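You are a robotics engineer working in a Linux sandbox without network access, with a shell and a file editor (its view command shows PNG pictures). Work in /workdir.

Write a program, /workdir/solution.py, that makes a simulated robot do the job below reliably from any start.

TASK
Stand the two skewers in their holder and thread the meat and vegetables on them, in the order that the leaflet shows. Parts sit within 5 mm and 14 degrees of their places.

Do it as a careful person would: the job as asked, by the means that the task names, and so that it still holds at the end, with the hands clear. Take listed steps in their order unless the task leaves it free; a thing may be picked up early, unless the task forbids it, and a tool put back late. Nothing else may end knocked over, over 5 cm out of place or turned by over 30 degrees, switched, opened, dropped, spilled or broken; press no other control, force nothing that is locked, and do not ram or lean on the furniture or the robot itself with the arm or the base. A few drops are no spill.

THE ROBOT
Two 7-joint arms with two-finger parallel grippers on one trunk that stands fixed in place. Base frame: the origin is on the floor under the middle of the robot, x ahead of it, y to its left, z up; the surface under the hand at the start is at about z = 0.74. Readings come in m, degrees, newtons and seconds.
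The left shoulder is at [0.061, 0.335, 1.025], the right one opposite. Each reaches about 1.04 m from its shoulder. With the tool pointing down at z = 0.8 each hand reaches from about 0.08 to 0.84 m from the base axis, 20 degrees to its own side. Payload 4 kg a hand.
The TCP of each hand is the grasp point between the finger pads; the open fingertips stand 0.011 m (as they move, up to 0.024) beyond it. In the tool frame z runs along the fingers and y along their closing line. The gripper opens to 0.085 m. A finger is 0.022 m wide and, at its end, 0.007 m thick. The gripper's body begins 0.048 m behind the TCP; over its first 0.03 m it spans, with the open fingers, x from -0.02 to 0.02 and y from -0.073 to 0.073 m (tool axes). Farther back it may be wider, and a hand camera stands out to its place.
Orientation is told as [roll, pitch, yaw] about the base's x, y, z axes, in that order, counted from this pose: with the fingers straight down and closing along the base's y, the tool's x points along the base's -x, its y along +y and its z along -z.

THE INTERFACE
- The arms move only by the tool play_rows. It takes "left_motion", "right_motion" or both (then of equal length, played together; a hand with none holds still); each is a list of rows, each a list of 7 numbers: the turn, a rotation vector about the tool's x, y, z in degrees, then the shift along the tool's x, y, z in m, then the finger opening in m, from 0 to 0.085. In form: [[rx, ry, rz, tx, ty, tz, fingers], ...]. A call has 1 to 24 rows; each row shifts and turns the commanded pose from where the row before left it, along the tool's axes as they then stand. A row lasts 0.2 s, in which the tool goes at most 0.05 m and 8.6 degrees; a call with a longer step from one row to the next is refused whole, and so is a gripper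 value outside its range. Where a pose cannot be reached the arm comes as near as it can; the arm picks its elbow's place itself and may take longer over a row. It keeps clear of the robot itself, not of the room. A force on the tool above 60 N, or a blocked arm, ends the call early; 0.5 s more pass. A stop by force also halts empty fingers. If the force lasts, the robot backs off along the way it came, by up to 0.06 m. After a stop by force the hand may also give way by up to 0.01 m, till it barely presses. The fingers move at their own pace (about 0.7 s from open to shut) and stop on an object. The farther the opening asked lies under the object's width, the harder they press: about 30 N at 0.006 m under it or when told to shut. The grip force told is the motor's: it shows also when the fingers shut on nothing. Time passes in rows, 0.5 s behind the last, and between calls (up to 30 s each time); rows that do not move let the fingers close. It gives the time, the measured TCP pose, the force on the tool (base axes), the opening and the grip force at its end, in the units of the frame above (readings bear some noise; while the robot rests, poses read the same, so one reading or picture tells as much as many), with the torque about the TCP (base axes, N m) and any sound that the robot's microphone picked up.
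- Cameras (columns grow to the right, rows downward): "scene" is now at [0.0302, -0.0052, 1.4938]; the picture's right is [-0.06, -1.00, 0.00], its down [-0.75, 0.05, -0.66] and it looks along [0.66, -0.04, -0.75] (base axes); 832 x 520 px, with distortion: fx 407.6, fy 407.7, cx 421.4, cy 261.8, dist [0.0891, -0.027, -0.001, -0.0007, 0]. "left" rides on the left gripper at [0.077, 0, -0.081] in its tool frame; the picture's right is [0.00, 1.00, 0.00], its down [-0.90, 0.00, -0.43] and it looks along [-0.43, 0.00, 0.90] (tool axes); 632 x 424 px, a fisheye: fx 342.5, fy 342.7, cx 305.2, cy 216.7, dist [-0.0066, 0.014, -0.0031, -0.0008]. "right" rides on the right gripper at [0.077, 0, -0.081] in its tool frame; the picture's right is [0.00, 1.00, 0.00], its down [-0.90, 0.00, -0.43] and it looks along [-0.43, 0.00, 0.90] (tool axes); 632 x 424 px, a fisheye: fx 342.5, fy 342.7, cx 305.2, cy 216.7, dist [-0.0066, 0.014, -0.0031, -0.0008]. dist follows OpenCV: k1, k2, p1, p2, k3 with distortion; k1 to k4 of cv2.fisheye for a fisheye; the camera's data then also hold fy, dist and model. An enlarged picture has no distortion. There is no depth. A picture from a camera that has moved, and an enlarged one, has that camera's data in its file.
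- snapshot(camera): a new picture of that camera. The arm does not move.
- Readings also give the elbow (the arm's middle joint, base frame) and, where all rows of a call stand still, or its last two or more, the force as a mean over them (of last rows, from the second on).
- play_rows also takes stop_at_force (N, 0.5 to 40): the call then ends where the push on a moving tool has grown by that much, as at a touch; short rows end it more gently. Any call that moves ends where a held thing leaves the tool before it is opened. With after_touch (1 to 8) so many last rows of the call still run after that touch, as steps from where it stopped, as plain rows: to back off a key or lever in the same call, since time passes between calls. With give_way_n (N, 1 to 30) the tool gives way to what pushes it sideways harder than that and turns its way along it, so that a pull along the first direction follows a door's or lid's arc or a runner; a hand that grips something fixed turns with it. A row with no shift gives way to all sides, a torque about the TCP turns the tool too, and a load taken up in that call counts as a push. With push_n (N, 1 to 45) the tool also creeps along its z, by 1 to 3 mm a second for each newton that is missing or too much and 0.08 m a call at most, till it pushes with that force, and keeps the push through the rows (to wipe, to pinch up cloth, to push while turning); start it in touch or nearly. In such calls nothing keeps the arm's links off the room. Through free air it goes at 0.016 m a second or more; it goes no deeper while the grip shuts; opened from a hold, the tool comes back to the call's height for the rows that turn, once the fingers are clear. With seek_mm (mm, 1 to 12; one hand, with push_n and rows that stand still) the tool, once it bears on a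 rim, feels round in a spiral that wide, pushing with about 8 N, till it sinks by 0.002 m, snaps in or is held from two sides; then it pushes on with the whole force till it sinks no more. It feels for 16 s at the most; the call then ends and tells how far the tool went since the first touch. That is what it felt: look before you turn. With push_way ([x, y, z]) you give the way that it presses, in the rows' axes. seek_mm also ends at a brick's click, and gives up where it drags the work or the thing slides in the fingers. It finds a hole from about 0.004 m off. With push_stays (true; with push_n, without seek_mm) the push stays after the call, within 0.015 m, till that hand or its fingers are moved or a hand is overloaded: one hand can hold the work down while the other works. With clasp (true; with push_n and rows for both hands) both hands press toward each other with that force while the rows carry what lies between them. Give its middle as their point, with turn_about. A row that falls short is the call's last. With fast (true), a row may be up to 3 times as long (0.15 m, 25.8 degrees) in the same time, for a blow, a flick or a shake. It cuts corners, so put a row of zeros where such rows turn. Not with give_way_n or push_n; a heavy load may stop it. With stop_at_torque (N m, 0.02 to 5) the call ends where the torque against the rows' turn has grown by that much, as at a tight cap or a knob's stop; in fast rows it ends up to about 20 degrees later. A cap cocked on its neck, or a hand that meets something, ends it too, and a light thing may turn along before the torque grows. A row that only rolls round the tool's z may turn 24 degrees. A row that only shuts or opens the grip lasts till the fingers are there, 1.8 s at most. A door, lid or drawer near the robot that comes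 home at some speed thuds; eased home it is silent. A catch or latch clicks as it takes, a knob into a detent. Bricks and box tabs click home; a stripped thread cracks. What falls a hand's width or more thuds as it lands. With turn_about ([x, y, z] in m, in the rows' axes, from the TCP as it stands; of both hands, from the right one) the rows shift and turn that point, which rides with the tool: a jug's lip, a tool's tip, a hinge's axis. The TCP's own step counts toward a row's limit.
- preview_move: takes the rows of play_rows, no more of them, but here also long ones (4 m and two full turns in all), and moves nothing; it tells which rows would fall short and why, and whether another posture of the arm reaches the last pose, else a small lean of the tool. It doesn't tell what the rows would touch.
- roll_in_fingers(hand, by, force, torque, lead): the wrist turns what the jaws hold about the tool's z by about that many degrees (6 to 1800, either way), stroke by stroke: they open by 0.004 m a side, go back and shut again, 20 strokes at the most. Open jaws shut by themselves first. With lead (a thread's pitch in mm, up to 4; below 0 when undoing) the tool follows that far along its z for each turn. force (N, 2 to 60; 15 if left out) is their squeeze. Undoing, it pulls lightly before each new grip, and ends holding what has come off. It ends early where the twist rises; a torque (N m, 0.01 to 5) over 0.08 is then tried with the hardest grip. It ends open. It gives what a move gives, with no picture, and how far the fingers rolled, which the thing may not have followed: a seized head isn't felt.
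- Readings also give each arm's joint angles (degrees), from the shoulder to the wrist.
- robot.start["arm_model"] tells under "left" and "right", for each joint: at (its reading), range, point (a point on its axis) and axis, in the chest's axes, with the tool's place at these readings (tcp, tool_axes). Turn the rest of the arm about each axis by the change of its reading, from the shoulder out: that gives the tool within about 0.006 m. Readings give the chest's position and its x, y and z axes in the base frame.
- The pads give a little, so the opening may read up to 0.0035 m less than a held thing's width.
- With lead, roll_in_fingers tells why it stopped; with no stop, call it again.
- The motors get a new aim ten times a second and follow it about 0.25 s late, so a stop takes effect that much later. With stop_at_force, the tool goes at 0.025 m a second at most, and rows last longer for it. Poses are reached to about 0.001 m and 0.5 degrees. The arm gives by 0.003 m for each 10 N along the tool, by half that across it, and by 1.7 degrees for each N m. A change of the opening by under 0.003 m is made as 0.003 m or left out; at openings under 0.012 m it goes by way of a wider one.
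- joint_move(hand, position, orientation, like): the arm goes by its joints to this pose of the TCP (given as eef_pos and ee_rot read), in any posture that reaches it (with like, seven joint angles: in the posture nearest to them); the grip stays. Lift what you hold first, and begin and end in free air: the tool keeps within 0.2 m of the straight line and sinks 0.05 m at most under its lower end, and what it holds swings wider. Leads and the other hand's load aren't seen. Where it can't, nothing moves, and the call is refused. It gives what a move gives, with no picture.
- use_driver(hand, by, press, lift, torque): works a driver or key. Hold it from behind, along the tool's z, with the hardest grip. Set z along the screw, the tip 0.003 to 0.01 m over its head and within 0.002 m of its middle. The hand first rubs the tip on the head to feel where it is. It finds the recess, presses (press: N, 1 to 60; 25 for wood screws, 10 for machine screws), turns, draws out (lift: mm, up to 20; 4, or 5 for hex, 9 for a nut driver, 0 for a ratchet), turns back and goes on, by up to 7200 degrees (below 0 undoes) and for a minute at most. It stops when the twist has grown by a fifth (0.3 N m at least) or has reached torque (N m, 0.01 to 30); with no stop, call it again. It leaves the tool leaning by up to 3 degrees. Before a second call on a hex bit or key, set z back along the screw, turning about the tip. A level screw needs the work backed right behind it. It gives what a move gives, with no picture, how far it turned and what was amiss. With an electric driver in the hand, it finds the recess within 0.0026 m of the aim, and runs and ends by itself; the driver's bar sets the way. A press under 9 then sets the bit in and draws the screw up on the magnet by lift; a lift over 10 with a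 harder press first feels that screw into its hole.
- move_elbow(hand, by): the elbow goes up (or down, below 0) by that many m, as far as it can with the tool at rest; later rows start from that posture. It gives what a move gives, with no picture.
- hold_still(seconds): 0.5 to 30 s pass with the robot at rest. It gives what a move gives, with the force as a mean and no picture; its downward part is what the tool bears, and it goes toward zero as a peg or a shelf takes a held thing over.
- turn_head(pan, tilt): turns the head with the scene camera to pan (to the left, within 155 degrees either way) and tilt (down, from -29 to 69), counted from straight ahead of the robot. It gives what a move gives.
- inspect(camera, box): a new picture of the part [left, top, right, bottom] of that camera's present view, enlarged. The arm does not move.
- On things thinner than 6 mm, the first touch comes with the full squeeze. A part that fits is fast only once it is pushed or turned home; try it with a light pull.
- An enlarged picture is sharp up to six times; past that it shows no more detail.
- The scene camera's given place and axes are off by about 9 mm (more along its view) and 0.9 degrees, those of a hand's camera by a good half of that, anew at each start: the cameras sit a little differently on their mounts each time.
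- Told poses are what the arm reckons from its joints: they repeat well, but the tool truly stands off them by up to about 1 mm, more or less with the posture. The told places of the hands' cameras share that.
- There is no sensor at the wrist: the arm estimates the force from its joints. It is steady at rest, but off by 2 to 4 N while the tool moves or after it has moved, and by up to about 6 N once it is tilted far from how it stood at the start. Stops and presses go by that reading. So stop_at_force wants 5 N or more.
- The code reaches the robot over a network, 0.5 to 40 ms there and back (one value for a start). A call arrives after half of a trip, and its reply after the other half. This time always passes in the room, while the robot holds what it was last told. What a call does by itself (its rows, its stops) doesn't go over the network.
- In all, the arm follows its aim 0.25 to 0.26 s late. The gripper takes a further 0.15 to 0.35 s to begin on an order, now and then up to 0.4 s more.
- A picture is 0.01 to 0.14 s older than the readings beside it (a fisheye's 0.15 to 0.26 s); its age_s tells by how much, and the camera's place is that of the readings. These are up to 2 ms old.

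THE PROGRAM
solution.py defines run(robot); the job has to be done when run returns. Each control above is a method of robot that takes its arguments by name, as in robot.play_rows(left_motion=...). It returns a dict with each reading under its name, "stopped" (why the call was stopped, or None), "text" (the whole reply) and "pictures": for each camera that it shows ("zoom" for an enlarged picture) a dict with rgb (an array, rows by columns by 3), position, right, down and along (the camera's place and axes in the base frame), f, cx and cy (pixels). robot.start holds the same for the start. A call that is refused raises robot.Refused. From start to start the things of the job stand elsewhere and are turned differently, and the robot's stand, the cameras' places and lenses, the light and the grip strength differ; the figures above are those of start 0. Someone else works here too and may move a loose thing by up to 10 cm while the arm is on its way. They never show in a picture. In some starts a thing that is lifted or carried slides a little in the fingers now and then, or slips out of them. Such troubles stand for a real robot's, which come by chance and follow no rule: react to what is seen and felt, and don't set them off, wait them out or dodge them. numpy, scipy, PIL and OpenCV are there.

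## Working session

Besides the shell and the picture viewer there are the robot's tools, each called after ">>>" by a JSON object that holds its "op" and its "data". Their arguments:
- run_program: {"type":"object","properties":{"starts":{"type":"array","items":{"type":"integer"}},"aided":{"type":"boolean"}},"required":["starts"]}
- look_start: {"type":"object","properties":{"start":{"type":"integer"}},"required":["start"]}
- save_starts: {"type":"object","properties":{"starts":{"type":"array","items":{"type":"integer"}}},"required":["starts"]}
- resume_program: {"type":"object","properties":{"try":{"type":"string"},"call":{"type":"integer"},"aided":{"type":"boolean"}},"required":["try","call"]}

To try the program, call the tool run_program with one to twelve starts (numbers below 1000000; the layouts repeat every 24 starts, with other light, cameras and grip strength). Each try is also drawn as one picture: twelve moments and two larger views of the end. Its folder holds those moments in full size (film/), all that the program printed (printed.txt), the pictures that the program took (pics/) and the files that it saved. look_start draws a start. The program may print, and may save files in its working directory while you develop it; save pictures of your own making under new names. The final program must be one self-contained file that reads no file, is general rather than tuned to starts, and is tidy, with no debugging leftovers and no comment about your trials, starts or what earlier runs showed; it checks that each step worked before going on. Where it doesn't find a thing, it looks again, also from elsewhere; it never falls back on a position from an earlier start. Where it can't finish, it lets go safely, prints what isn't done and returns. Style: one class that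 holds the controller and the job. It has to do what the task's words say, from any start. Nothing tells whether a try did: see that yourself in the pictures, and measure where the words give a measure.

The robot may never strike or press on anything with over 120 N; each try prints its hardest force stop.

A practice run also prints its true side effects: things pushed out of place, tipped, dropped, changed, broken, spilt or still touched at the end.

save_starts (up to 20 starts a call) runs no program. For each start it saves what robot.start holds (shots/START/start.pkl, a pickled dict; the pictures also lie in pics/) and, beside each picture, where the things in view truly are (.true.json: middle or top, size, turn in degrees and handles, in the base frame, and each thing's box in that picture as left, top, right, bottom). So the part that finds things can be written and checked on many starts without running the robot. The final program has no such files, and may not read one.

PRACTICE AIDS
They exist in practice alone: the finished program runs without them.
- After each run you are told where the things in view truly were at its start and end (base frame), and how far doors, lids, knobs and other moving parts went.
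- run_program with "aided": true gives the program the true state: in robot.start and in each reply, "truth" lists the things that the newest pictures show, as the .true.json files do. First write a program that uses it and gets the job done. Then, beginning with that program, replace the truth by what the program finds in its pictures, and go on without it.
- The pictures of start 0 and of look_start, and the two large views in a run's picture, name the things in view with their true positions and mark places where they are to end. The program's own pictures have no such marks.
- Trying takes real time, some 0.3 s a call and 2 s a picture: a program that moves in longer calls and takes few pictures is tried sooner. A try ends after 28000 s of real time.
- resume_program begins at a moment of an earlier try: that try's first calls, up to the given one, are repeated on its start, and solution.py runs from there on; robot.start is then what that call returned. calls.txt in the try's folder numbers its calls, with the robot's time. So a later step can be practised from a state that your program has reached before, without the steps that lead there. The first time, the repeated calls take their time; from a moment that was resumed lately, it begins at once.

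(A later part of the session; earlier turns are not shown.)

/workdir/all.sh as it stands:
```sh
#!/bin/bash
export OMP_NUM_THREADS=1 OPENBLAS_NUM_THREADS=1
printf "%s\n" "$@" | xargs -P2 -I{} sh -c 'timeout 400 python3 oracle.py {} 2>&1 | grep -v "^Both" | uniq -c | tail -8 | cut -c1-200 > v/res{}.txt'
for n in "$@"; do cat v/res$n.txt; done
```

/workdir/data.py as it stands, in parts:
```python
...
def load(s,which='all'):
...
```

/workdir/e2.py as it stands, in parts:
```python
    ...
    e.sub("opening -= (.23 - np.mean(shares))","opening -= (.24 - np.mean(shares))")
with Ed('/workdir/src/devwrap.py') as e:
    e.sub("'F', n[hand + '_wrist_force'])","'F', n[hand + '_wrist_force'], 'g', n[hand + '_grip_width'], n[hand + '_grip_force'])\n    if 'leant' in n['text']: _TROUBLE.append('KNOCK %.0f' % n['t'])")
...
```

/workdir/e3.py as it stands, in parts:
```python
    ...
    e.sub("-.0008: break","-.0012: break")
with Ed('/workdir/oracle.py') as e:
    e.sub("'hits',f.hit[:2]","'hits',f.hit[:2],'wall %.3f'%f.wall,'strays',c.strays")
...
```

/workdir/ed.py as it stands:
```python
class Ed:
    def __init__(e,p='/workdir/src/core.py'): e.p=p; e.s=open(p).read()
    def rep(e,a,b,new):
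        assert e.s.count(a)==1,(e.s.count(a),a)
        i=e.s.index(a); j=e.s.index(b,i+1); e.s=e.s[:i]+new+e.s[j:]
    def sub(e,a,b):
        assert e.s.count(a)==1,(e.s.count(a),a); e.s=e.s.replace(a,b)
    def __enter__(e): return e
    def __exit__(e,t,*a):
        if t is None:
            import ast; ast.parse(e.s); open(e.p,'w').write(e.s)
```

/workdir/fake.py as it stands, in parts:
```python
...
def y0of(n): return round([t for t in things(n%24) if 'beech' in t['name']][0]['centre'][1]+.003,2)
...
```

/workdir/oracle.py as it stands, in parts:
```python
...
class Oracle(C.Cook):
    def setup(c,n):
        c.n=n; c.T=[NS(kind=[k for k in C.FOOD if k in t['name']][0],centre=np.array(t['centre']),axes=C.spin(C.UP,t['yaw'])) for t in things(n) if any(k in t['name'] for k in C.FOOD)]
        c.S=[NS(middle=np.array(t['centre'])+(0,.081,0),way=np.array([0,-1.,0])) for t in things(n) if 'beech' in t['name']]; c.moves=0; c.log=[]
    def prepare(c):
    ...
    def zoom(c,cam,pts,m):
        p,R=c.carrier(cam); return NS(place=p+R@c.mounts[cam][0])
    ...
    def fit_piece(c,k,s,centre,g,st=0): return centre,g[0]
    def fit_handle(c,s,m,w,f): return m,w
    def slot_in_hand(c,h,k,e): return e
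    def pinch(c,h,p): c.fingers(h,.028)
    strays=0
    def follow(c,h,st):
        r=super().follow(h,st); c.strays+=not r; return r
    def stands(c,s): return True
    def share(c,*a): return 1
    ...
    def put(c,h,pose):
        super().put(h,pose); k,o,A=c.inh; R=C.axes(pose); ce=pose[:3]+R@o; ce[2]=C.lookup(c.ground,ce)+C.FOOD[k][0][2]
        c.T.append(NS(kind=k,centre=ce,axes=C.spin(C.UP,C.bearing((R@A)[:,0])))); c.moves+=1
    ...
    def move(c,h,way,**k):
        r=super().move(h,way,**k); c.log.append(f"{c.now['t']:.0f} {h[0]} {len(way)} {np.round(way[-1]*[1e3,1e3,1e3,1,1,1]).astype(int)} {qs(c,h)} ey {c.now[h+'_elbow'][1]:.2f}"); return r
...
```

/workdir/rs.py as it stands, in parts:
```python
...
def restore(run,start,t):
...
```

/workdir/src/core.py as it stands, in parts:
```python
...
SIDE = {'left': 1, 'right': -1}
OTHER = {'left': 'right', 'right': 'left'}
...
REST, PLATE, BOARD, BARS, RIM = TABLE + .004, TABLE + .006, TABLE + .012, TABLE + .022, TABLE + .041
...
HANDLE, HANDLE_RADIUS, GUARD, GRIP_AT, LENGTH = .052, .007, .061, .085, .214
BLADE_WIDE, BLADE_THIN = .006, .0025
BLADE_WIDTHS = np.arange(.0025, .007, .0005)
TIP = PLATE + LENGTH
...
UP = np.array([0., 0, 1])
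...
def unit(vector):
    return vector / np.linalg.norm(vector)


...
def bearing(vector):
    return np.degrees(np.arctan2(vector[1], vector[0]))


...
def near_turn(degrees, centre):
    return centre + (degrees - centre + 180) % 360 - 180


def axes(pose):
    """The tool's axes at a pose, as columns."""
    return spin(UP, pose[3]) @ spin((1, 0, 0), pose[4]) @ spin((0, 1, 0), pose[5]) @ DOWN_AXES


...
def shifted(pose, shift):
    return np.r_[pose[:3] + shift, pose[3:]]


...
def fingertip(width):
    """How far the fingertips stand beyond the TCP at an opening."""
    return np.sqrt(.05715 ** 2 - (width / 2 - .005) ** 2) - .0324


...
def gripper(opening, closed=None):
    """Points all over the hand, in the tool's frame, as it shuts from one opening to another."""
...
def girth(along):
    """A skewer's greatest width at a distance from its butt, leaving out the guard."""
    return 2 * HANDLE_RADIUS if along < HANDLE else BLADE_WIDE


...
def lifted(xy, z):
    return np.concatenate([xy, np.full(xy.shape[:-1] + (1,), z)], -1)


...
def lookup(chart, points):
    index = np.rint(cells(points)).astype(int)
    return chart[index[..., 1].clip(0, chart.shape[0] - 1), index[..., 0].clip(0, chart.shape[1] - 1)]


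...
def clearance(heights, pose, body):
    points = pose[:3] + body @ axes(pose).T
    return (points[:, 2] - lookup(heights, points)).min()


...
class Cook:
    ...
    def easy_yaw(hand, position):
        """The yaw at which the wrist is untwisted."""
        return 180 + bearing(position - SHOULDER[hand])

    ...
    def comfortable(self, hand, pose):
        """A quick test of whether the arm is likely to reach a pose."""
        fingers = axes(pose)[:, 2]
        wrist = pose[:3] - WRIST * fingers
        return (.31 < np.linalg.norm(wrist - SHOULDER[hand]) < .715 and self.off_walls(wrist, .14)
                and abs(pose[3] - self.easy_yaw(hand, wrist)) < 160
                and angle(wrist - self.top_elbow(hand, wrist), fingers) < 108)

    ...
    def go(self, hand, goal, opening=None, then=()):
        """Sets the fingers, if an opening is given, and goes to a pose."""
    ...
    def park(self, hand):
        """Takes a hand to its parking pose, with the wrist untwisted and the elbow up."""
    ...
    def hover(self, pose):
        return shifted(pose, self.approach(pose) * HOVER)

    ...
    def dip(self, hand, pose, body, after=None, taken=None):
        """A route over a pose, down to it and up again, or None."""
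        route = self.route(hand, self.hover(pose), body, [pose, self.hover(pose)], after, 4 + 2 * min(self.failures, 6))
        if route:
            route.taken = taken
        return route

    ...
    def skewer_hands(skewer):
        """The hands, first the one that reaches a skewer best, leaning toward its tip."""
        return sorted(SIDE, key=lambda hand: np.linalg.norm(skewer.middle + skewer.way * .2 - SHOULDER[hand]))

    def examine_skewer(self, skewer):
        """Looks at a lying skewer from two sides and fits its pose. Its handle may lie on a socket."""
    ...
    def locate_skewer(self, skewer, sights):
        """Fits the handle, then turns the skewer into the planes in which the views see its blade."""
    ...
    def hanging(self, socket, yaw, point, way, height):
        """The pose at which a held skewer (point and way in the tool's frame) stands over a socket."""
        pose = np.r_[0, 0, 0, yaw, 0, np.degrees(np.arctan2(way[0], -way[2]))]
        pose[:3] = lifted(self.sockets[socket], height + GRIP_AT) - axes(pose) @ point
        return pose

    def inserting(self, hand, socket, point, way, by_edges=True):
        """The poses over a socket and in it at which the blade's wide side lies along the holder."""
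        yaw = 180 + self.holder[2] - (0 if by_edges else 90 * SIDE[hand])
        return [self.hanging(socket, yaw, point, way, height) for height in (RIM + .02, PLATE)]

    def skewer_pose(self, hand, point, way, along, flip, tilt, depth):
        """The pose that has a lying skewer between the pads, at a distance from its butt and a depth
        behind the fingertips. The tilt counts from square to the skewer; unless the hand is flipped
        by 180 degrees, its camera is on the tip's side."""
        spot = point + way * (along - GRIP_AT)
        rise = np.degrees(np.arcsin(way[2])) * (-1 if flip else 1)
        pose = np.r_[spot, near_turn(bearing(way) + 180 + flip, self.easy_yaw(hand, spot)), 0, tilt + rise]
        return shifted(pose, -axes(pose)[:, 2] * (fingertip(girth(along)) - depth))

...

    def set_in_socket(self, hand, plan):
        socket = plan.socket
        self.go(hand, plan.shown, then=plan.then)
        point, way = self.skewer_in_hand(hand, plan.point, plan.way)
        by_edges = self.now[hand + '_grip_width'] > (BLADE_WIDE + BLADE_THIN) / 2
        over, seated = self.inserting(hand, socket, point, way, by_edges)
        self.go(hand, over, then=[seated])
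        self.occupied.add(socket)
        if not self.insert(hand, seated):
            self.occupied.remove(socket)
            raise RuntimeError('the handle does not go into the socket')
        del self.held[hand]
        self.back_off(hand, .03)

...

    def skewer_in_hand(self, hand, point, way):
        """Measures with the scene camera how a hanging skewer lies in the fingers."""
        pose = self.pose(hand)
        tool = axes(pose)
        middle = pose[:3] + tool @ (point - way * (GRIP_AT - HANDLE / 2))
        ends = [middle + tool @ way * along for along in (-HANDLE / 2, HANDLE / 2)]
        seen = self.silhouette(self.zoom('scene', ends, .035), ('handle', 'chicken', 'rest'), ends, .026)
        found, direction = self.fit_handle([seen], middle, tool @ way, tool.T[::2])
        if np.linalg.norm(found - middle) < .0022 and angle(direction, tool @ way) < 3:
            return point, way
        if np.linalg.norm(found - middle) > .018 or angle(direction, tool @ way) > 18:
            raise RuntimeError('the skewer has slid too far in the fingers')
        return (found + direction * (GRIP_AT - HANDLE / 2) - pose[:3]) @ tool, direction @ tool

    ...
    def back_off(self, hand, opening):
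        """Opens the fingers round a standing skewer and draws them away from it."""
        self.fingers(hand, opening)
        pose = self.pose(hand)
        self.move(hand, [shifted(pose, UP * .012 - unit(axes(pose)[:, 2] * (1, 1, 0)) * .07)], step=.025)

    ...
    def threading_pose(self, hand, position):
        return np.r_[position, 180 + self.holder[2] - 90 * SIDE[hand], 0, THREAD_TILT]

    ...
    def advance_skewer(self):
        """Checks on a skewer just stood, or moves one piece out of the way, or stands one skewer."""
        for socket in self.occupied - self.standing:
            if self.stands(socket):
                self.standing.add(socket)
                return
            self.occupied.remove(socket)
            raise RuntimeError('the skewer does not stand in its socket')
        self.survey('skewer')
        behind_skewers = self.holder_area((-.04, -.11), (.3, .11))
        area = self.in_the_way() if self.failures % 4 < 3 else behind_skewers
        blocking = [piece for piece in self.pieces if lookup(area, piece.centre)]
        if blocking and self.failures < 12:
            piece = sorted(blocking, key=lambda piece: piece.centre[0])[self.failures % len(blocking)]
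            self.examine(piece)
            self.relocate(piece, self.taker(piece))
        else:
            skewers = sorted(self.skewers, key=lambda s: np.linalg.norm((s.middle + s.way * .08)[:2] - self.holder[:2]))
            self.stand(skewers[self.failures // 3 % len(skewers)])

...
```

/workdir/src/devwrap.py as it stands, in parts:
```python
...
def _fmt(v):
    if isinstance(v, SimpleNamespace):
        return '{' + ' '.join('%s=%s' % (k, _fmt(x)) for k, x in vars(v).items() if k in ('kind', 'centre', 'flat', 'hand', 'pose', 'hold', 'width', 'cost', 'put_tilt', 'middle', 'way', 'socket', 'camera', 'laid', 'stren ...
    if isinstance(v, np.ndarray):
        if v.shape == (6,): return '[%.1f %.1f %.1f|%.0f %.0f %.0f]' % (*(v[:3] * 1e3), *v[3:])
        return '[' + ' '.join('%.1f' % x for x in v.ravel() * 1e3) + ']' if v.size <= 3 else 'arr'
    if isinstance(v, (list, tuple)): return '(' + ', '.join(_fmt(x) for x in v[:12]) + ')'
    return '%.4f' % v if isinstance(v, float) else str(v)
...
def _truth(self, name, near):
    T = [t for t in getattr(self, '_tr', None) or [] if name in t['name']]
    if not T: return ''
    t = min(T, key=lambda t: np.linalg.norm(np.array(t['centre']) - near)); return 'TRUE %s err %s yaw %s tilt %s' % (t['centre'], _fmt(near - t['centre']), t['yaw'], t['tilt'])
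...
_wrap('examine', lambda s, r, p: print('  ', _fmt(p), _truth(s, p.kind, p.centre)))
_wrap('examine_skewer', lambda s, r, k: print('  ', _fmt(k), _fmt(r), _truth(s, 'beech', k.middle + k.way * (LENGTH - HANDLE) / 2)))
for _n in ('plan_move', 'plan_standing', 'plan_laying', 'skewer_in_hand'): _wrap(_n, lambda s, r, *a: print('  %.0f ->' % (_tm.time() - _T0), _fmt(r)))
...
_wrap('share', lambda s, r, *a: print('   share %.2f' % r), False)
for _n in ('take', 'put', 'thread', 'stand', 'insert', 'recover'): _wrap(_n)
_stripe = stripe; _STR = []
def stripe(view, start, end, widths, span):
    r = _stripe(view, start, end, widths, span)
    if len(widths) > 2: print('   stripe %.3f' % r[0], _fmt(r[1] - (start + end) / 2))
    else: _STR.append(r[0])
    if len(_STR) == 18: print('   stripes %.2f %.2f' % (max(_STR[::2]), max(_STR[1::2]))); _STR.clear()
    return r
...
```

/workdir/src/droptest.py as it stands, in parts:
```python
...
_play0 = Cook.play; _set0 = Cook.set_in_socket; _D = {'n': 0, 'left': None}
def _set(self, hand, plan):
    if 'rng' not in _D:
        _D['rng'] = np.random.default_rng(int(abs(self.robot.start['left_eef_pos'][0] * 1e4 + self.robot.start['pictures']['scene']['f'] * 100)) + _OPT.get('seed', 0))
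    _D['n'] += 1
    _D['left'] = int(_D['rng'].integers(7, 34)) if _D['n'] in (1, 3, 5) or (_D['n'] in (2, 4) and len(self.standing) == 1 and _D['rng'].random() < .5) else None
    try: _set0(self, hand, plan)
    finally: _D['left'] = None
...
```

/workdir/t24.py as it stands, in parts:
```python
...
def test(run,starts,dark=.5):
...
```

```bash
cd /workdir && python3 - <<'E'
from ed import Ed
with Ed() as e:
    e.rep("    def skewer_pose(self, hand, point","    def set_in_socket(self",'''    def skewer_pose(self, hand, skewer, along, flip, tilt, depth):
        """The pose that has a lying skewer between the pads, at a distance from its butt and a depth
        behind the fingertips. The tilt counts from square to the skewer; unless the hand is flipped
        by 180 degrees, its camera is on the tip's side."""
        spot = skewer.middle + skewer.way * (along - HANDLE / 2)
        rise = np.degrees(np.arcsin(skewer.way[2])) * (-1 if flip else 1)
        pose = np.r_[spot, near_turn(bearing(skewer.way) + 180 + flip, self.easy_yaw(hand, spot)), 0, tilt + rise]
        return shifted(pose, -axes(pose)[:, 2] * (fingertip(girth(along)) - depth))

    def skewer_grasp(self, hand, skewer, hold, heights):
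        """A grasp of a lying skewer with the route down to it, or None. Its point and way tell how the
        blade then lies in the tool's frame."""
        pose, width = self.skewer_pose(hand, skewer, *hold), girth(hold[0])
        fingers = gripper(width + .018, width)
        if not self.comfortable(hand, pose) or clearance(heights, pose, fingers) < .0015:
            return None
        way = skewer.way @ axes(pose)
        point = (skewer.middle - pose[:3]) @ axes(pose) + way * (GRIP_AT - HANDLE / 2)
        line = point + np.outer(np.arange(-GRIP_AT, LENGTH - GRIP_AT, .012), way)
        points = (line[:, None] + .008 * np.vstack([np.eye(3), -np.eye(3)])).reshape(-1, 3)
        route = self.dip(hand, pose, gripper(width + .018), taken=skewer)
        return route and SimpleNamespace(hand=hand, pose=pose, width=width, opening=width + .018, point=point, way=way,
                                         points=points, body=np.vstack([fingers, points]), route=route)

    def plan_standing(self, skewer, holds):
        """A grasp, with a socket and a pose at which the scene camera sees the hanging skewer, or None."""
        heights = self.heights(skewer)
        jobs = [(hand, socket) for hand in self.skewer_hands(skewer) for socket in (OTHER[hand], hand)
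                if socket not in self.standing]
        for (hand, socket), (tilt, depth) in product(jobs, holds):
            free = lookup(heights, self.sockets[socket]) < RIM + .001
            grasp = free and self.skewer_grasp(hand, skewer, (GRIP_AT, 0, tilt, depth), heights)
            for aside in (-60, 60) if grasp else ():
                yaw = 180 + bearing(self.sockets[socket]) + aside
                grasp.socket, grasp.shown = socket, self.hanging(socket, yaw, grasp.point, grasp.way, RIM + .025)
                grasp.then = self.inserting(hand, socket, grasp.point, grasp.way)
                if self.route(hand, grasp.shown, grasp.body, grasp.then, grasp.route):
                    return grasp
        return None

    def plan_laying(self, skewer):
        """A grasp, with a pose at which it lays a skewer where one was taken from before, or None."""
        heights = self.heights(skewer)
        berths = [berth for berth in self.berths if np.linalg.norm(berth.middle - skewer.middle) > .01]
        holds = product((.007, .004), (0, 15, -15, 30, -30, 45, -45, 60), (.03, .014, GRIP_AT, .12, .16), (0, 180))
        for (depth, tilt, along, flip), hand in product(holds, self.skewer_hands(skewer)):
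            hold = along, flip, tilt, depth
            grasp = self.skewer_grasp(hand, skewer, hold, heights)
            for berth in berths if grasp else ():
                pose = self.skewer_pose(hand, berth, *hold)
                short = max(.002, .002 - clearance(heights, pose, gripper(grasp.opening, grasp.width)))
                grasp.laid = shifted(pose, UP * short)
                if (short < .016 and self.comfortable(hand, grasp.laid)
                        and self.dip(hand, grasp.laid, grasp.body, grasp.route)):
                    return grasp
        return None

    def take_skewer(self, skewer, grasp):
        """Goes over a skewer, makes sure that it is still there, goes down, grips it and lifts it."""
        hand = grasp.hand
        self.park(OTHER[hand])
        self.go(hand, self.hover(grasp.pose), grasp.opening, [grasp.pose])
        if grasp.width == BLADE_WIDE and grasp.way[0] > 0:
            ahead = grasp.pose[:3] + axes(grasp.pose) @ (grasp.point + grasp.way * .03)
            strength, found = stripe(self.zoom(hand, ahead, .03), ahead - skewer.way * .014, ahead + skewer.way * .014,
                                     BLADE_WIDTHS, .005)
            if not self.failures and (strength < .4 or np.linalg.norm(found - ahead) > .004):
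                raise RuntimeError('the skewer has moved')
        if self.move(hand, [grasp.pose], touch=9) and self.pose(hand)[2] > grasp.pose[2] + .002:
            raise RuntimeError('the fingers met something on their way to the skewer')
        self.fingers(hand, 0)
        if not -.0047 < self.now[hand + '_grip_width'] - grasp.width < .002:
            raise RuntimeError('the fingers did not shut on the skewer')
        self.held[hand] = SimpleNamespace(home=self.pose(hand), opening=grasp.opening, points=grasp.points)
        self.skewers = [other for other in self.skewers if other is not skewer]
        self.move(hand, [self.hover(grasp.pose)], step=.025)

    def stand(self, skewer):
        """Stands a skewer in a socket; one that lies awkwardly is only laid back."""
        self.examine_skewer(skewer)
        standing = self.plan_standing(skewer, ((-20, .008), (-20, .005), (-10, .005)))
        laying = None if standing else self.plan_laying(skewer)
        grasp = standing or laying or self.plan_standing(skewer, ((-10, .004), (-3, .003)))
        if not grasp:
            raise RuntimeError('there is no way to take the skewer')
        self.take_skewer(skewer, grasp)
        if laying:
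            self.put(grasp.hand, grasp.laid)
            self.failures += 1
        else:
            self.berths.append(skewer)
            self.set_in_socket(grasp)

''')
    e.sub("""    def set_in_socket(self, hand, plan):
        socket = plan.socket
        self.go(hand, plan.shown, then=plan.then)
        point, way = self.skewer_in_hand(hand, plan.point, plan.way)
""","""    def set_in_socket(self, grasp):
        \"\"\"Swings a held skewer upright and lowers its handle into a socket.\"\"\"
        hand, socket = grasp.hand, grasp.socket
        self.go(hand, grasp.shown, then=grasp.then)
        point, way = self.skewer_in_hand(hand, grasp.point, grasp.way)
""")
    e.sub('''    def skewer_in_hand(self, hand, point, way):''','''    def square(self, hand):
        """Pinches a standing blade flat, so that it lies along the holder; tells whether that worked.
        A blade that is caught by its edges is turned and pinched anew."""
        pose = self.threading_pose(hand, lifted(self.sockets[hand], TIP - .07))
        turned = pose + (0, 0, 0, 75 * SIDE[hand], 0, 0)
        self.go(hand, shifted(pose, -unit(axes(pose)[:, 2] * (1, 1, 0)) * .07), .024, [pose, turned, pose])
        self.move(hand, [pose], touch=9)
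        for _ in range(3):
            self.fingers(hand, 0)
            width = self.now[hand + '_grip_width']
            if width < BLADE_THIN + .0007:
                break
            self.move(hand, [turned])
            self.fingers(hand, .024)
            self.move(hand, [pose])
        self.back_off(hand, .03)
        return abs(width - BLADE_THIN) < .0009

    def skewer_in_hand(self, hand, point, way):''')
    e.sub("""        for socket in self.occupied - self.standing:
            if self.stands(socket):
                self.standing.add(socket)
                return
            self.occupied.remove(socket)
            raise RuntimeError('the skewer does not stand in its socket')
""","""        for socket in SIDE:
            expected = socket in self.occupied
            if socket not in self.standing and (expected or self.failures):
                self.occupied.add(socket)
                if self.stands(socket) and self.square(socket):
                    self.standing.add(socket)
                    return
                self.occupied.remove(socket)
                if expected:
                    raise RuntimeError('the skewer does not stand in its socket')
""")
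    e.sub("Checks on a skewer just stood, or moves one piece out of the way, or stands one skewer.","Checks on a skewer that was stood or fell into a socket, or clears the way, or stands one.")
with Ed('src/devwrap.py') as e:
    e.sub("lambda s, r, k: print('  ', _fmt(k), _fmt(r), _truth(","lambda s, r, k: print('  ', _fmt(k), _truth(")
    e.sub("('take', 'put', 'thread', 'stand', 'insert', 'recover')","('take', 'put', 'thread', 'stand', 'insert', 'recover', 'square')")
    e.sub("if len(widths) > 2: print(","if len(widths) > 2 and span > .003: print(")
    e.sub("    else: _STR.append(r[0])","    elif len(widths) == 2: _STR.append(r[0])")
with Ed('src/droptest.py') as e:
    e.sub("def _set(self, hand, plan):","def _set(self, plan):"); e.sub("_set0(self, hand, plan)","_set0(self, plan)")
with Ed('oracle.py') as e:
    e.sub("way=np.array([0,-1.,0]))","way=np.array([0,-1.,0]),eye=np.array([.03,0,1.49]))")
    e.sub("    def fit_handle(c,s,m,w,f): return m,w\n","    def fit_handle(c,s,m,w,f): return m,w\n    def locate_skewer(c,k,s): pass\n    def skewer_in_hand(c,h,p,w): return p,w\n    def square(c,h): super().square(h); return True\n")
    e.sub("def stands(c,s): return True","def stands(c,s): return s in getattr(c,'stood',())\n    def set_in_socket(c,g): super().set_in_socket(g); c.stood=[*getattr(c,'stood',()),g.socket]")
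E
cat > t25.py <<'E'
from t24 import *
from rs import restore
import time
def berths(n): return [NS(middle=np.array([x,y0of(n)+.077,.760]),way=np.array([0,-1.,0])) for x in (.604,.556)]
L=[]
for n,t,normal,sk,e,tr in test(33,STARTS,.55):
    if not normal: L.append((n,t,sk.middle,sk.way))
def add(n,t,centre,brg,pitch):
    w=np.array([np.cos(np.radians(brg))*np.cos(np.radians(pitch)),np.sin(np.radians(brg))*np.cos(np.radians(pitch)),np.sin(np.radians(pitch))]); L.append((n,t,np.array(centre)-w*.081,w))
add(0,265,(.792,.052,.753),59,-3); add(0,352,(.792,.052,.753),59,-3); add(7,237,(.75,-.107,.773),58,-16); add(10,541,(.754,-.107,.771),75,-16); add(8,264,(.784,-.044,.753),40,-3)
import pickle; pickle.dump(L,open('v/land.pkl','wb'))
E
cat > t26.py <<'E'
from rs import *
from t25b import *
E
python3 t25.py | grep -v "not where"
cat > t26.py <<'E'
from rs import *
import time
L=pickle.load(open('v/land.pkl','rb'))
def berths(n): return [NS(middle=np.array([x,y0of(n)+.077,.760]),way=np.array([0,-1.,0])) for x in (.604,.556)]
fm=lambda p:'[%.0f %.0f %.0f|%.0f %.0f %.0f]'%(*(p[:3]*1e3),*p[3:])
for n,t,m,w in L[int(sys.argv[1])::2]:
    f,c,S=restore(33,n,t); c.failures=1; c.berths=berths(n)[:1+len(c.standing)]; c.occupied=set(c.standing)
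    for h in C.SIDE: c.park(h)
    c.skewers=[s for s in c.skewers if np.linalg.norm(s.middle-m)>.05]; sk=NS(middle=m,way=w); c.skewers.append(sk); t0=time.time()
    g=c.plan_standing(sk,((-20,.008),(-20,.005),(-10,.005))); k='stand'
    if not g: g=c.plan_laying(sk); k='lay'
    if not g: g=c.plan_standing(sk,((-10,.004),(-3,.003))); k='stand2'
    print(n,t,((m-(.72,y0of(n),0))*1e3).round(),'brg %.0f'%C.bearing(w),c.standing or '',(k,g.hand,fm(g.pose),g.width,fm(g.laid) if k=='lay' else g.socket) if g else None,'%.0fs'%(time.time()-t0))
E
export OMP_NUM_THREADS=1; (python3 t26.py 0 > v/o0.txt 2>&1 &  python3 t26.py 1 > v/o1.txt 2>&1; wait); cat v/o0.txt v/o1.txt
```

```text
1 214 [-50.  38. 762.] brg -2  ('lay', 'right', '[660 -12 781|178 0 -6]', 0.014, '[604 39 789|90 0 0]') 0s
3 216 [-87.  23. 755.] brg -1  ('lay', 'right', '[638 -77 772|179 0 -2]', 0.014, '[604 -27 789|90 0 0]') 0s
5 609 [-99.  38. 755.] brg -22  ('lay', 'right', '[676 -35 773|158 0 -3]', 0.006, '[604 -32 783|90 0 0]') 0s
7 447 [ 32.   3. 760.] brg -131  ('lay', 'right', '[749 -201 777|49 0 -6]', 0.014, '[604 -127 789|90 0 0]') 0s
9 481 [-48.   3. 760.] brg 23  ('lay', 'left', '[674 -46 777|203 0 6]', 0.014, '[604 28 791|90 0 15]') 0s
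10 380 [-112.  -15.  754.] brg -10 {'left'} ('lay', 'right', '[613 -116 771|170 0 -3]', 0.014, '[604 -27 789|90 0 0]') 0s
13 278 [ 49.  25. 758.] brg 54 {'left'} None 0s
15 197 [-88.  41. 754.] brg -23  None 0s
20 288 [-35. -21. 762.] brg 13 {'left'} ('lay', 'right', '[676 -123 781|193 0 -7]', 0.014, '[604 -11 789|90 0 0]') 0s
0 352 [ 30.  83. 757.] brg 59 {'left'} None 0s
10 541 [ 14. -82. 793.] brg 75 {'left'} ('lay', 'right', '[735 -178 810|255 0 -1]', 0.014, '[604 -22 791|90 0 15]') 0s
2 208 [-113.   39.  753.] brg -34  ('stand', 'right', '[661 -149 770|146 0 -22]', 0.006, 'left') 0s
5 397 [-70.   1. 762.] brg 15  ('lay', 'right', '[656 -48 779|195 0 -6]', 0.014, '[604 23 789|90 0 0]') 0s
7 378 [ 38.  -1. 760.] brg -144  ('lay', 'right', '[753 -204 777|36 0 -5]', 0.014, '[604 -127 789|90 0 0]') 0s
8 192 [  1.   5. 759.] brg 40  ('lay', 'right', '[712 -102 777|220 0 -3]', 0.014, '[604 -11 789|90 0 0]') 0s
10 272 [-74.  29. 762.] brg 3  ('lay', 'right', '[652 -71 779|183 0 -6]', 0.014, '[604 -27 789|90 0 0]') 0s
10 440 [-71. -12. 761.] brg -16 {'left'} ('lay', 'right', '[654 -114 778|164 0 -6]', 0.014, '[604 -27 789|90 0 0]') 0s
15 174 [-91.  35. 754.] brg -21  ('lay', 'right', '[685 -36 773|159 0 -2]', 0.006, '[604 -32 783|90 0 0]') 0s
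20 162 [-69.  25. 762.] brg -6  ('lay', 'right', '[656 -75 779|174 0 -5]', 0.014, '[604 -27 789|90 0 0]') 0s
0 265 [ 30.  83. 757.] brg 59  ('lay', 'right', '[750 -17 774|239 0 12]', 0.014, '[604 -22 791|90 0 15]') 0s
7 237 [-11.  27. 795.] brg 58  ('lay', 'right', '[711 -170 812|238 0 -1]', 0.014, '[604 -122 791|90 0 15]') 0s
8 264 [  2.   4. 757.] brg 40 {'left'} None 0s
```

```bash
cd /workdir && sed -i "s/_OPT.get('seed', 0)/_OPT.get('seed', 0)/" src/droptest.py && cat src/core.py src/devwrap.py src/droptest.py > solution.py; python3 -c "import ast;ast.parse(open('solution.py').read())"; ./all.sh 0 7
```

```text
      1 0 y0 -0.1 t 955 real 35 moves 13 jm 5 hits [] wall 0.597 strays 7
      1 7 y0 -0.2 t 805 real 27 moves 9 jm 5 hits [] wall 0.585 strays 3
```

>>> {"op": "run_program", "data": {"starts": [0,1,2,3,5,7,8,9,10,13], "aided": true}}

```text
start 0: the program ran to its end; ended at 476 s after 302 calls; force stops 0; side effects: none; picture: runs/035_start0/film.png
truly, at the start (base frame, m): beech-handled skewer middle [0.556, -0.103, 0.759], turned 180.0 degrees; beech-handled skewer middle [0.604, -0.103, 0.759], turned -180.0 degrees; lamb cube middle [0.664, -0.113, 0.757], turned 77.0 degrees; onion chunk middle [0.549, -0.261, 0.749], turned -118.0 degrees; lamb cube middle [0.745, 0.027, 0.756], turned -131.0 degrees; pepper chunk middle [0.637, -0.422, 0.762], turned 78.0 degrees; lamb cube middle [0.75, -0.147, 0.76], turned -10.0 degrees; chicken cube middle [0.648, 0.351, 0.754], turned -158.0 degrees; pepper chunk middle [0.759, -0.373, 0.762], turned 10.0 degrees; chicken cube middle [0.694, 0.128, 0.765], turned -167.0 degrees; small tomato middle [0.662, -0.215, 0.755], turned -83.0 degrees; chicken cube middle [0.635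, 0.271, 0.765], turned 111.0 degrees; blue prep board middle [0.658, -0.422, 0.746], turned -102.0 degrees; white prep board middle [0.685, 0.19, 0.746], turned -90.0 degrees
truly, at the end (base frame, m): beech-handled skewer middle [0.72, -0.04, 0.853], turned -90.0 degrees; beech-handled skewer middle [0.72, -0.16, 0.853], turned 90.0 degrees; lamb cube middle [0.629, 0.119, 0.766], turned 109.0 degrees; onion chunk middle [0.549, -0.261, 0.749], turned -118.0 degrees; lamb cube middle [0.77, 0.083, 0.766], turned -162.0 degrees; pepper chunk middle [0.637, -0.422, 0.762], turned 78.0 degrees; lamb cube middle [0.77, -0.28, 0.754], turned -23.0 degrees; chicken cube middle [0.648, 0.351, 0.754], turned -158.0 degrees; pepper chunk middle [0.759, -0.373, 0.762], turned 10.0 degrees; chicken cube middle [0.694, 0.128, 0.765], turned -167.0 degrees; small tomato middle [0.59, -0.32, 0.766], turned -110.0 degrees; chicken cube middle [0.635, 0.271, 0.765], turned 111.0 degrees; blue prep board middle [0.658, -0.422, 0.746], turned -102.0 degrees; white prep board middle [0.685, 0.19, 0.746], turned -90.0 degrees
t 476 real 603 pics 84 standing 2 threaded [0, 0] ['152 what the left hand carried slipped out', '211 test drop', '252 what the right hand carried slipped out', '371 test drop']

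start 1: the program ran to its end; ended at 342 s after 211 calls; force stops 0; side effects: none; picture: runs/035_start1/film.png
truly, at the start (base frame, m): beech-handled skewer middle [0.556, -0.053, 0.759], turned 180.0 degrees; beech-handled skewer middle [0.604, -0.053, 0.759], turned -180.0 degrees; lamb cube middle [0.666, -0.036, 0.757], turned -9.0 degrees; onion chunk middle [0.504, -0.185, 0.749], turned 142.0 degrees; lamb cube middle [0.75, 0.182, 0.766], turned 56.0 degrees; pepper chunk middle [0.598, -0.254, 0.755], turned -84.0 degrees; lamb cube middle [0.694, 0.245, 0.766], turned 115.0 degrees; chicken cube middle [0.685, 0.392, 0.754], turned -2.0 degrees; pepper chunk middle [0.775, -0.341, 0.762], turned -165.0 degrees; chicken cube middle [0.815, 0.091, 0.754], turned 75.0 degrees; small tomato middle [0.757, -0.095, 0.76], turned -167.0 degrees; chicken cube middle [0.628, 0.103, 0.758], turned 91.0 degrees; white prep board middle [0.685, 0.24, 0.746], turned -90.0 degrees
truly, at the end (base frame, m): beech-handled skewer middle [0.72, -0.11, 0.853], turned -90.0 degrees; beech-handled skewer middle [0.72, 0.01, 0.853], turned -90.0 degrees; lamb cube middle [0.65, 0.169, 0.766], turned -24.0 degrees; onion chunk middle [0.504, -0.185, 0.749], turned 142.0 degrees; lamb cube middle [0.75, 0.182, 0.766], turned 56.0 degrees; pepper chunk middle [0.598, -0.254, 0.755], turned -84.0 degrees; lamb cube middle [0.694, 0.245, 0.766], turned 115.0 degrees; chicken cube middle [0.685, 0.392, 0.754], turned -2.0 degrees; pepper chunk middle [0.775, -0.341, 0.762], turned -165.0 degrees; chicken cube middle [0.572, -0.311, 0.765], turned 69.0 degrees; small tomato middle [0.65, -0.311, 0.766], turned 70.0 degrees; chicken cube middle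 [0.628, 0.103, 0.758], turned 91.0 degrees; blue prep board middle [0.661, -0.38, 0.746], turned -83.0 degrees; white prep board middle [0.685, 0.24, 0.746], turned -90.0 degrees
t 342 real 448 pics 61 standing 2 threaded [0, 0] ['185 test drop', '319 test drop']

start 2: the program ran to its end; ended at 322 s after 196 calls; force stops 0; side effects: none; picture: runs/035_start2/film.png
truly, at the start (base frame, m): beech-handled skewer middle [0.556, -0.153, 0.759], turned 180.0 degrees; beech-handled skewer middle [0.604, -0.153, 0.759], turned -180.0 degrees; lamb cube middle [0.519, 0.167, 0.754], turned 25.0 degrees; onion chunk middle [0.619, -0.534, 0.761], turned -165.0 degrees; lamb cube middle [0.682, -0.026, 0.757], turned -92.0 degrees; pepper chunk middle [0.603, -0.396, 0.762], turned -64.0 degrees; lamb cube middle [0.503, -0.005, 0.754], turned 173.0 degrees; chicken cube middle [0.691, -0.113, 0.76], turned 157.0 degrees; pepper chunk middle [0.554, -0.562, 0.755], turned -133.0 degrees; chicken cube middle [0.835, 0.114, 0.754], turned 163.0 degrees; small tomato middle [0.659, -0.253, 0.754], turned -167.0 degrees; chicken cube middle [0.61, 0.071, 0.765], turned 107.0 degrees; blue prep board middle [0.637, -0.434, 0.746], turned -93.0 degrees; white prep board middle [0.691, 0.138, 0.746], turned -90.0 degrees
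truly, at the end (base frame, m): beech-handled skewer middle [0.72, -0.21, 0.853], turned -89.0 degrees; beech-handled skewer middle [0.72, -0.09, 0.853], turned -90.0 degrees; lamb cube middle [0.519, 0.167, 0.754], turned 25.0 degrees; onion chunk middle [0.619, -0.534, 0.761], turned -165.0 degrees; lamb cube middle [0.691, 0.07, 0.766], turned -99.0 degrees; pepper chunk middle [0.603, -0.396, 0.762], turned -64.0 degrees; lamb cube middle [0.503, -0.005, 0.754], turned 173.0 degrees; chicken cube middle [0.551, -0.35, 0.765], turned 45.0 degrees; pepper chunk middle [0.554, -0.562, 0.755], turned -133.0 degrees; chicken cube middle [0.835, 0.114, 0.754], turned 163.0 degrees; small tomato middle [0.709, -0.371, 0.766], turned 70.0 degrees; chicken cube middle [0.61, 0.071, 0.765], turned 107.0 degrees; white prep board middle [0.691, 0.138, 0.746], turned -90.0 degrees; blue prep board middle [0.637, -0.434, 0.746], turned -93.0 degrees
t 322 real 395 pics 55 standing 2 threaded [0, 0] ['189 test drop', '296 test drop']

start 3: the program ran to its end; ended at 275 s after 172 calls; force stops 0; side effects: none; picture: runs/035_start3/film.png
truly, at the start (base frame, m): beech-handled skewer middle [0.556, -0.103, 0.759], turned 180.0 degrees; beech-handled skewer middle [0.604, -0.103, 0.759], turned -180.0 degrees; lamb cube middle [0.838, 0.275, 0.754], turned 53.0 degrees; onion chunk middle [0.661, -0.305, 0.761], turned -88.0 degrees; lamb cube middle [0.818, -0.052, 0.754], turned 86.0 degrees; pepper chunk middle [0.704, -0.458, 0.762], turned 28.0 degrees; lamb cube middle [0.664, 0.317, 0.766], turned 71.0 degrees; chicken cube middle [0.721, 0.256, 0.765], turned -58.0 degrees; pepper chunk middle [0.757, -0.259, 0.762], turned 92.0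 degrees; chicken cube middle [0.742, 0.344, 0.754], turned -63.0 degrees; small tomato middle [0.574, -0.407, 0.766], turned -158.0 degrees; chicken cube middle [0.542, 0.259, 0.765], turned -52.0 degrees; white prep board middle [0.645, 0.214, 0.746], turned -96.0 degrees; blue prep board middle [0.693, -0.358, 0.746], turned -84.0 degrees
truly, at the end (base frame, m): beech-handled skewer middle [0.72, -0.16, 0.853], turned -91.0 degrees; beech-handled skewer middle [0.72, -0.04, 0.853], turned -90.0 degrees; lamb cube middle [0.838, 0.275, 0.754], turned 53.0 degrees; onion chunk middle [0.661, -0.305, 0.761], turned -88.0 degrees; lamb cube middle [0.651, 0.14, 0.766], turned 111.0 degrees; pepper chunk middle [0.704, -0.458, 0.762], turned 28.0 degrees; lamb cube middle [0.664, 0.317, 0.766], turned 71.0 degrees; chicken cube middle [0.721, 0.256, 0.765], turned -58.0 degrees; pepper chunk middle [0.757, -0.259, 0.762], turned 92.0 degrees; chicken cube middle [0.742, 0.344, 0.754], turned -63.0 degrees; small tomato middle [0.574, -0.407, 0.766], turned -158.0 degrees; chicken cube middle [0.542, 0.259, 0.765], turned -52.0 degrees; white prep board middle [0.645, 0.214, 0.746], turned -96.0 degrees; blue prep board middle [0.693, -0.358, 0.746], turned -84.0 degrees
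t 275 real 349 pics 51 standing 2 threaded [0, 0] ['121 test drop', '252 test drop']

start 5: the program ran to its end; ended at 494 s after 295 calls; force stops 0; side effects: none; picture: runs/035_start5/film.png
truly, at the start (base frame, m): beech-handled skewer middle [0.556, -0.053, 0.759], turned 180.0 degrees; beech-handled skewer middle [0.604, -0.053, 0.759], turned -180.0 degrees; lamb cube middle [0.774, 0.189, 0.754], turned 174.0 degrees; onion chunk middle [0.738, -0.444, 0.761], turned -122.0 degrees; lamb cube middle [0.651, -0.063, 0.754], turned 68.0 degrees; pepper chunk middle [0.659, -0.49, 0.754], turned -115.0 degrees; lamb cube middle [0.637, 0.142, 0.766], turned -156.0 degrees; chicken cube middle [0.72, 0.309, 0.765], turned -141.0 degrees; pepper chunk middle [0.774, -0.049, 0.752], turned -175.0 degrees; chicken cube middle [0.711, 0.406, 0.754], turned 32.0 degrees; small tomato middle [0.663, -0.182, 0.755], turned -7.0 degrees; chicken cube middle [0.718, 0.251, 0.765], turned 154.0 degrees; white prep board middle [0.632, 0.216, 0.746], turned -93.0 degrees
truly, at the end (base frame, m): beech-handled skewer middle [0.72, -0.11, 0.853], turned 90.0 degrees; beech-handled skewer middle [0.72, 0.01, 0.853], turned 89.0 degrees; lamb cube middle [0.774, 0.189, 0.754], turned 174.0 degrees; onion chunk middle [0.738, -0.444, 0.761], turned -122.0 degrees; lamb cube middle [0.65, 0.211, 0.766], turned 135.0 degrees; pepper chunk middle [0.659, -0.49, 0.754], turned -115.0 degrees; lamb cube middle [0.637, 0.142, 0.766], turned -156.0 degrees; chicken cube middle [0.72, 0.309, 0.765], turned -141.0 degrees; pepper chunk middle [0.57, 0.17, 0.762], turned 109.0 degrees; chicken cube middle [0.711, 0.406, 0.754], turned 32.0 degrees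; small tomato middle [0.65, -0.27, 0.766], turned -110.0 degrees; chicken cube middle [0.718, 0.251, 0.765], turned 154.0 degrees; blue prep board middle [0.661, -0.353, 0.746], turned -98.0 degrees; white prep board middle [0.632, 0.216, 0.746], turned -93.0 degrees
t 494 real 593 pics 75 standing 2 threaded [0, 0] ['209 test drop', '283 test drop', '386 test drop']

start 7: the program ran to its end; ended at 439 s after 269 calls; force stops 0; side effects: none; picture: runs/035_start7/film.png
truly, at the start (base frame, m): beech-handled skewer middle [0.556, -0.203, 0.759], turned 180.0 degrees; beech-handled skewer middle [0.604, -0.203, 0.759], turned -180.0 degrees; lamb cube middle [0.734, -0.227, 0.76], turned 24.0 degrees; onion chunk middle [0.661, -0.224, 0.749], turned -92.0 degrees; lamb cube middle [0.766, -0.063, 0.754], turned -80.0 degrees; pepper chunk middle [0.535, -0.547, 0.762], turned 77.0 degrees; lamb cube middle [0.583, -0.052, 0.754], turned 90.0 degrees; chicken cube middle [0.774, -0.166, 0.756], turned -131.0 degrees; pepper chunk middle [0.571, -0.606, 0.762], turned 86.0 degrees; chicken cube middle [0.605, 0.24, 0.757], turned 5.0 degrees; small tomato middle [0.814, -0.645, 0.756], turned -42.0 degrees; chicken cube middle [0.824, 0.197, 0.758], turned -8.0 degrees; white prep board middle [0.69, 0.111, 0.746], turned -84.0 degrees; blue prep board middle [0.657, -0.519, 0.746], turned -99.0 degrees
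truly, at the end (base frame, m): beech-handled skewer middle [0.72, -0.14, 0.853], turned -91.0 degrees; beech-handled skewer middle [0.72, -0.26, 0.853], turned 91.0 degrees; lamb cube middle [0.631, 0.081, 0.766], turned 110.0 degrees; onion chunk middle [0.65, 0.022, 0.761], turned -45.0 degrees; lamb cube middle [0.711, 0.061, 0.766], turned -95.0 degrees; pepper chunk middle [0.535, -0.547, 0.762], turned 77.0 degrees; lamb cube middle [0.583, -0.052, 0.754], turned 90.0 degrees; chicken cube middle [0.65, -0.438, 0.765], turned 65.0 degrees; pepper chunk middle [0.571, -0.606, 0.762], turned 86.0 degrees; chicken cube middle [0.605, 0.24, 0.757], turned 5.0 degrees; small tomato middle [0.814, -0.645, 0.756], turned -42.0 degrees; chicken cube middle [0.824, 0.197, 0.758], turned -8.0 degrees; blue prep board middle [0.657, -0.519, 0.746], turned -99.0 degrees; white prep board middle [0.69, 0.111, 0.746], turned -84.0 degrees
t 439 real 547 pics 72 standing 2 threaded [0, 0] ['233 test drop', '261 what the right hand carried slipped out', '408 test drop']

start 8: the program ran to its end; ended at 405 s after 243 calls; force stops 0; side effects: none; picture: runs/035_start8/film.png
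truly, at the start (base frame, m): beech-handled skewer middle [0.556, -0.103, 0.759], turned 180.0 degrees; beech-handled skewer middle [0.604, -0.103, 0.759], turned -180.0 degrees; lamb cube middle [0.695, 0.266, 0.766], turned 129.0 degrees; onion chunk middle [0.774, -0.048, 0.751], turned 101.0 degrees; lamb cube middle [0.801, 0.06, 0.766], turned 178.0 degrees; pepper chunk middle [0.66, -0.274, 0.762], turned 59.0 degrees; lamb cube middle [0.658, 0.023, 0.754], turned 178.0 degrees; chicken cube middle [0.729, 0.349, 0.754], turned -87.0 degrees; pepper chunk middle [0.622, -0.505, 0.762], turned -26.0 degrees; chicken cube middle [0.589, 0.084, 0.765], turned 14.0 degrees; small tomato middle [0.753, -0.463, 0.766], turned -77.0 degrees; chicken cube middle [0.625, 0.269, 0.765], turned -164.0 degrees; white prep board middle [0.696, 0.174, 0.746], turned -90.0 degrees; blue prep board middle [0.658, -0.39, 0.746], turned -83.0 degrees
truly, at the end (base frame, m): beech-handled skewer middle [0.72, -0.16, 0.853], turned -90.0 degrees; beech-handled skewer middle [0.72, -0.04, 0.853], turned 90.0 degrees; lamb cube middle [0.695, 0.266, 0.766], turned 129.0 degrees; onion chunk middle [0.729, 0.1, 0.761], turned 85.0 degrees; lamb cube middle [0.801, 0.06, 0.766], turned 178.0 degrees; pepper chunk middle [0.66, -0.274, 0.762], turned 59.0 degrees; lamb cube middle [0.649, 0.12, 0.766], turned -70.0 degrees; chicken cube middle [0.729, 0.349, 0.754], turned -87.0 degrees; pepper chunk middle [0.622, -0.505, 0.762], turned -26.0 degrees; chicken cube middle [0.589, 0.084, 0.765], turned 14.0 degrees; small tomato middle [0.753, -0.463, 0.766], turned -77.0 degrees; chicken cube middle [0.625, 0.269, 0.765], turned -164.0 degrees; blue prep board middle [0.658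, -0.39, 0.746], turned -83.0 degrees; white prep board middle [0.696, 0.174, 0.746], turned -90.0 degrees
t 405 real 507 pics 68 standing 2 threaded [0, 0] ['163 test drop', '300 test drop']

start 9: the program ran to its end; ended at 333 s after 202 calls; force stops 0; side effects: none; picture: runs/035_start9/film.png
truly, at the start (base frame, m): beech-handled skewer middle [0.556, -0.053, 0.759], turned 180.0 degrees; beech-handled skewer middle [0.604, -0.053, 0.759], turned -180.0 degrees; lamb cube middle [0.75, -0.089, 0.76], turned -25.0 degrees; onion chunk middle [0.692, -0.269, 0.761], turned -10.0 degrees; lamb cube middle [0.715, 0.304, 0.766], turned 102.0 degrees; pepper chunk middle [0.59, -0.427, 0.762], turned -20.0 degrees; lamb cube middle [0.644, 0.354, 0.766], turned 60.0 degrees; chicken cube middle [0.725, 0.078, 0.756], turned -54.0 degrees; pepper chunk middle [0.508, -0.12, 0.75], turned -11.0 degrees; chicken cube middle [0.788, 0.323, 0.765], turned 8.0 degrees; small tomato middle [0.707, -0.516, 0.755], turned 161.0 degrees; chicken cube middle [0.559, 0.391, 0.758], turned -111.0 degrees; white prep board middle [0.676, 0.275, 0.746], turned -77.0 degrees
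truly, at the end (base frame, m): beech-handled skewer middle [0.72, -0.11, 0.853], turned -89.0 degrees; beech-handled skewer middle [0.72, 0.01, 0.853], turned -90.0 degrees; lamb cube middle [0.648, 0.19, 0.766], turned -70.0 degrees; onion chunk middle [0.692, -0.269, 0.761], turned -10.0 degrees; lamb cube middle [0.715, 0.304, 0.766], turned 102.0 degrees; pepper chunk middle [0.59, -0.427, 0.762], turned -20.0 degrees; lamb cube middle [0.644, 0.354, 0.766], turned 60.0 degrees; chicken cube middle [0.631, -0.29, 0.765], turned 21.0 degrees; pepper chunk middle [0.508, -0.12, 0.75], turned -11.0 degrees; chicken cube middle [0.788, 0.323, 0.765], turned 8.0 degrees; small tomato middle [0.707, -0.516, 0.755], turned 161.0 degrees; chicken cube middle [0.559, 0.391, 0.758], turned -111.0 degrees; white prep board middle [0.676, 0.275, 0.746], turned -77.0 degrees; blue prep board middle [0.684, -0.375, 0.746], turned -97.0 degrees
t 333 real 404 pics 56 standing 2 threaded [0, 0] ['164 test drop', '306 test drop']

start 10: the program ran to its end; ended at 593 s after 397 calls; force stops 0; side effects: none; picture: runs/035_start10/film.png
truly, at the start (base frame, m): beech-handled skewer middle [0.556, -0.103, 0.759], turned 180.0 degrees; beech-handled skewer middle [0.604, -0.103, 0.759], turned -180.0 degrees; lamb cube middle [0.755, -0.16, 0.76], turned 108.0 degrees; onion chunk middle [0.651, -0.397, 0.761], turned -147.0 degrees; lamb cube middle [0.578, 0.348, 0.754], turned -63.0 degrees; pepper chunk middle [0.589, -0.494, 0.762], turned -165.0 degrees; lamb cube middle [0.674, 0.315, 0.766], turned 151.0 degrees; chicken cube middle [0.523, 0.13, 0.757], turned 179.0 degrees; pepper chunk middle [0.671, -0.146, 0.753], turned -27.0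 degrees; chicken cube middle [0.768, 0.016, 0.757], turned -24.0 degrees; small tomato middle [0.684, -0.226, 0.755], turned -56.0 degrees; chicken cube middle [0.733, -0.092, 0.76], turned 107.0 degrees; white prep board middle [0.655, 0.217, 0.746], turned -82.0 degrees
truly, at the end (base frame, m): beech-handled skewer middle [0.747, -0.093, 0.753], turned 49.0 degrees; beech-handled skewer middle [0.72, -0.04, 0.853], turned -90.0 degrees; lamb cube middle [0.648, 0.141, 0.766], turned 108.0 degrees; onion chunk middle [0.651, -0.397, 0.761], turned -147.0 degrees; lamb cube middle [0.578, 0.348, 0.754], turned -63.0 degrees; pepper chunk middle [0.589, -0.494, 0.762], turned -165.0 degrees; lamb cube middle [0.674, 0.315, 0.766], turned 151.0 degrees; chicken cube middle [0.523, 0.13, 0.757], turned 179.0 degrees; pepper chunk middle [0.613, -0.339, 0.762], turned -159.0 degrees; chicken cube middle [0.713, -0.46, 0.765], turned -135.0 degrees; small tomato middle [0.754, -0.381, 0.766], turned -110.0 degrees; chicken cube middle [0.551, -0.261, 0.754], turned -133.0 degrees; white prep board middle [0.655, 0.217, 0.746], turned -82.0 degrees; blue prep board middle [0.664, -0.417, 0.746], turned -83.0 degrees
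t 593 real 781 pics 145 standing 1 threaded [0, 0] ['272 test drop', '397 test drop', '458 test drop', '470 there is no way to take the skewer', '480 there is no way to take the skewer', '490 there is no way to take the skewer', '500 there is no way to take the skewer', '510 there is no way to take the skewer', '520 there is no way to take the skewer', '530 there is no way to take the skewer', '540 there is no way to take the skewer', '550 there is no way to take the skewer', '560 there is no way to take the skewer', '570 there is no way to take the skewer']

start 13: the program ran to its end; ended at 366 s after 229 calls; force stops 0; side effects: none; picture: runs/035_start13/film.png
truly, at the start (base frame, m): beech-handled skewer middle [0.556, -0.103, 0.759], turned 180.0 degrees; beech-handled skewer middle [0.604, -0.103, 0.759], turned -180.0 degrees; lamb cube middle [0.788, 0.05, 0.758], turned -152.0 degrees; onion chunk middle [0.519, -0.288, 0.749], turned 168.0 degrees; lamb cube middle [0.764, 0.121, 0.766], turned -11.0 degrees; pepper chunk middle [0.758, -0.482, 0.762], turned 139.0 degrees; lamb cube middle [0.694, 0.089, 0.766], turned 46.0 degrees; chicken cube middle [0.53, 0.213, 0.754], turned -148.0 degrees; pepper chunk middle [0.611, -0.257, 0.752], turned 28.0 degrees; chicken cube middle [0.732, -0.128, 0.76], turned 116.0 degrees; small tomato middle [0.753, -0.397, 0.766], turned -51.0 degrees; chicken cube middle [0.843, 0.259, 0.754], turned 139.0 degrees; white prep board middle [0.685, 0.19, 0.746], turned -90.0 degrees; blue prep board middle [0.672, -0.391, 0.746], turned -87.0 degrees
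truly, at the end (base frame, m): beech-handled skewer middle [0.72, -0.04, 0.853], turned -90.0 degrees; beech-handled skewer middle [0.764, -0.111, 0.753], turned -65.0 degrees; lamb cube middle [0.651, 0.139, 0.766], turned 160.0 degrees; onion chunk middle [0.519, -0.288, 0.749], turned 168.0 degrees; lamb cube middle [0.764, 0.121, 0.766], turned -11.0 degrees; pepper chunk middle [0.758, -0.482, 0.762], turned 139.0 degrees; lamb cube middle [0.694, 0.089, 0.766], turned 46.0 degrees; chicken cube middle [0.53, 0.213, 0.754], turned -148.0 degrees; pepper chunk middle [0.611, -0.257, 0.752], turned 28.0 degrees; chicken cube middle [0.65, -0.319, 0.765], turned -111.0 degrees; small tomato middle [0.753, -0.397, 0.766], turned -51.0 degrees; chicken cube middle [0.843, 0.259, 0.754], turned 139.0 degrees; skewer leaflet middle [0.975, -0.024, 0.873], turned -105.0 degrees; blue prep board middle [0.672, -0.391, 0.746], turned -87.0 degrees; white prep board middle [0.685, 0.19, 0.746], turned -90.0 degrees
t 366 real 480 pics 71 standing 1 threaded [0, 0] ['87 the fingers met something on their way to the chicken', '191 test drop', '337 test drop', '366 the fingers did not shut on the skewer', '366 the right arm has no free way', '366 the right arm has no free way', '366 the right arm has no free way', '366 the right arm has no free way', '366 the right arm has no free way', '366 the right arm has no free way', '366 the right arm has no free way', '366 the right arm has no free way', '366 the right arm has no free way', '366 the right arm has no free way']
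```

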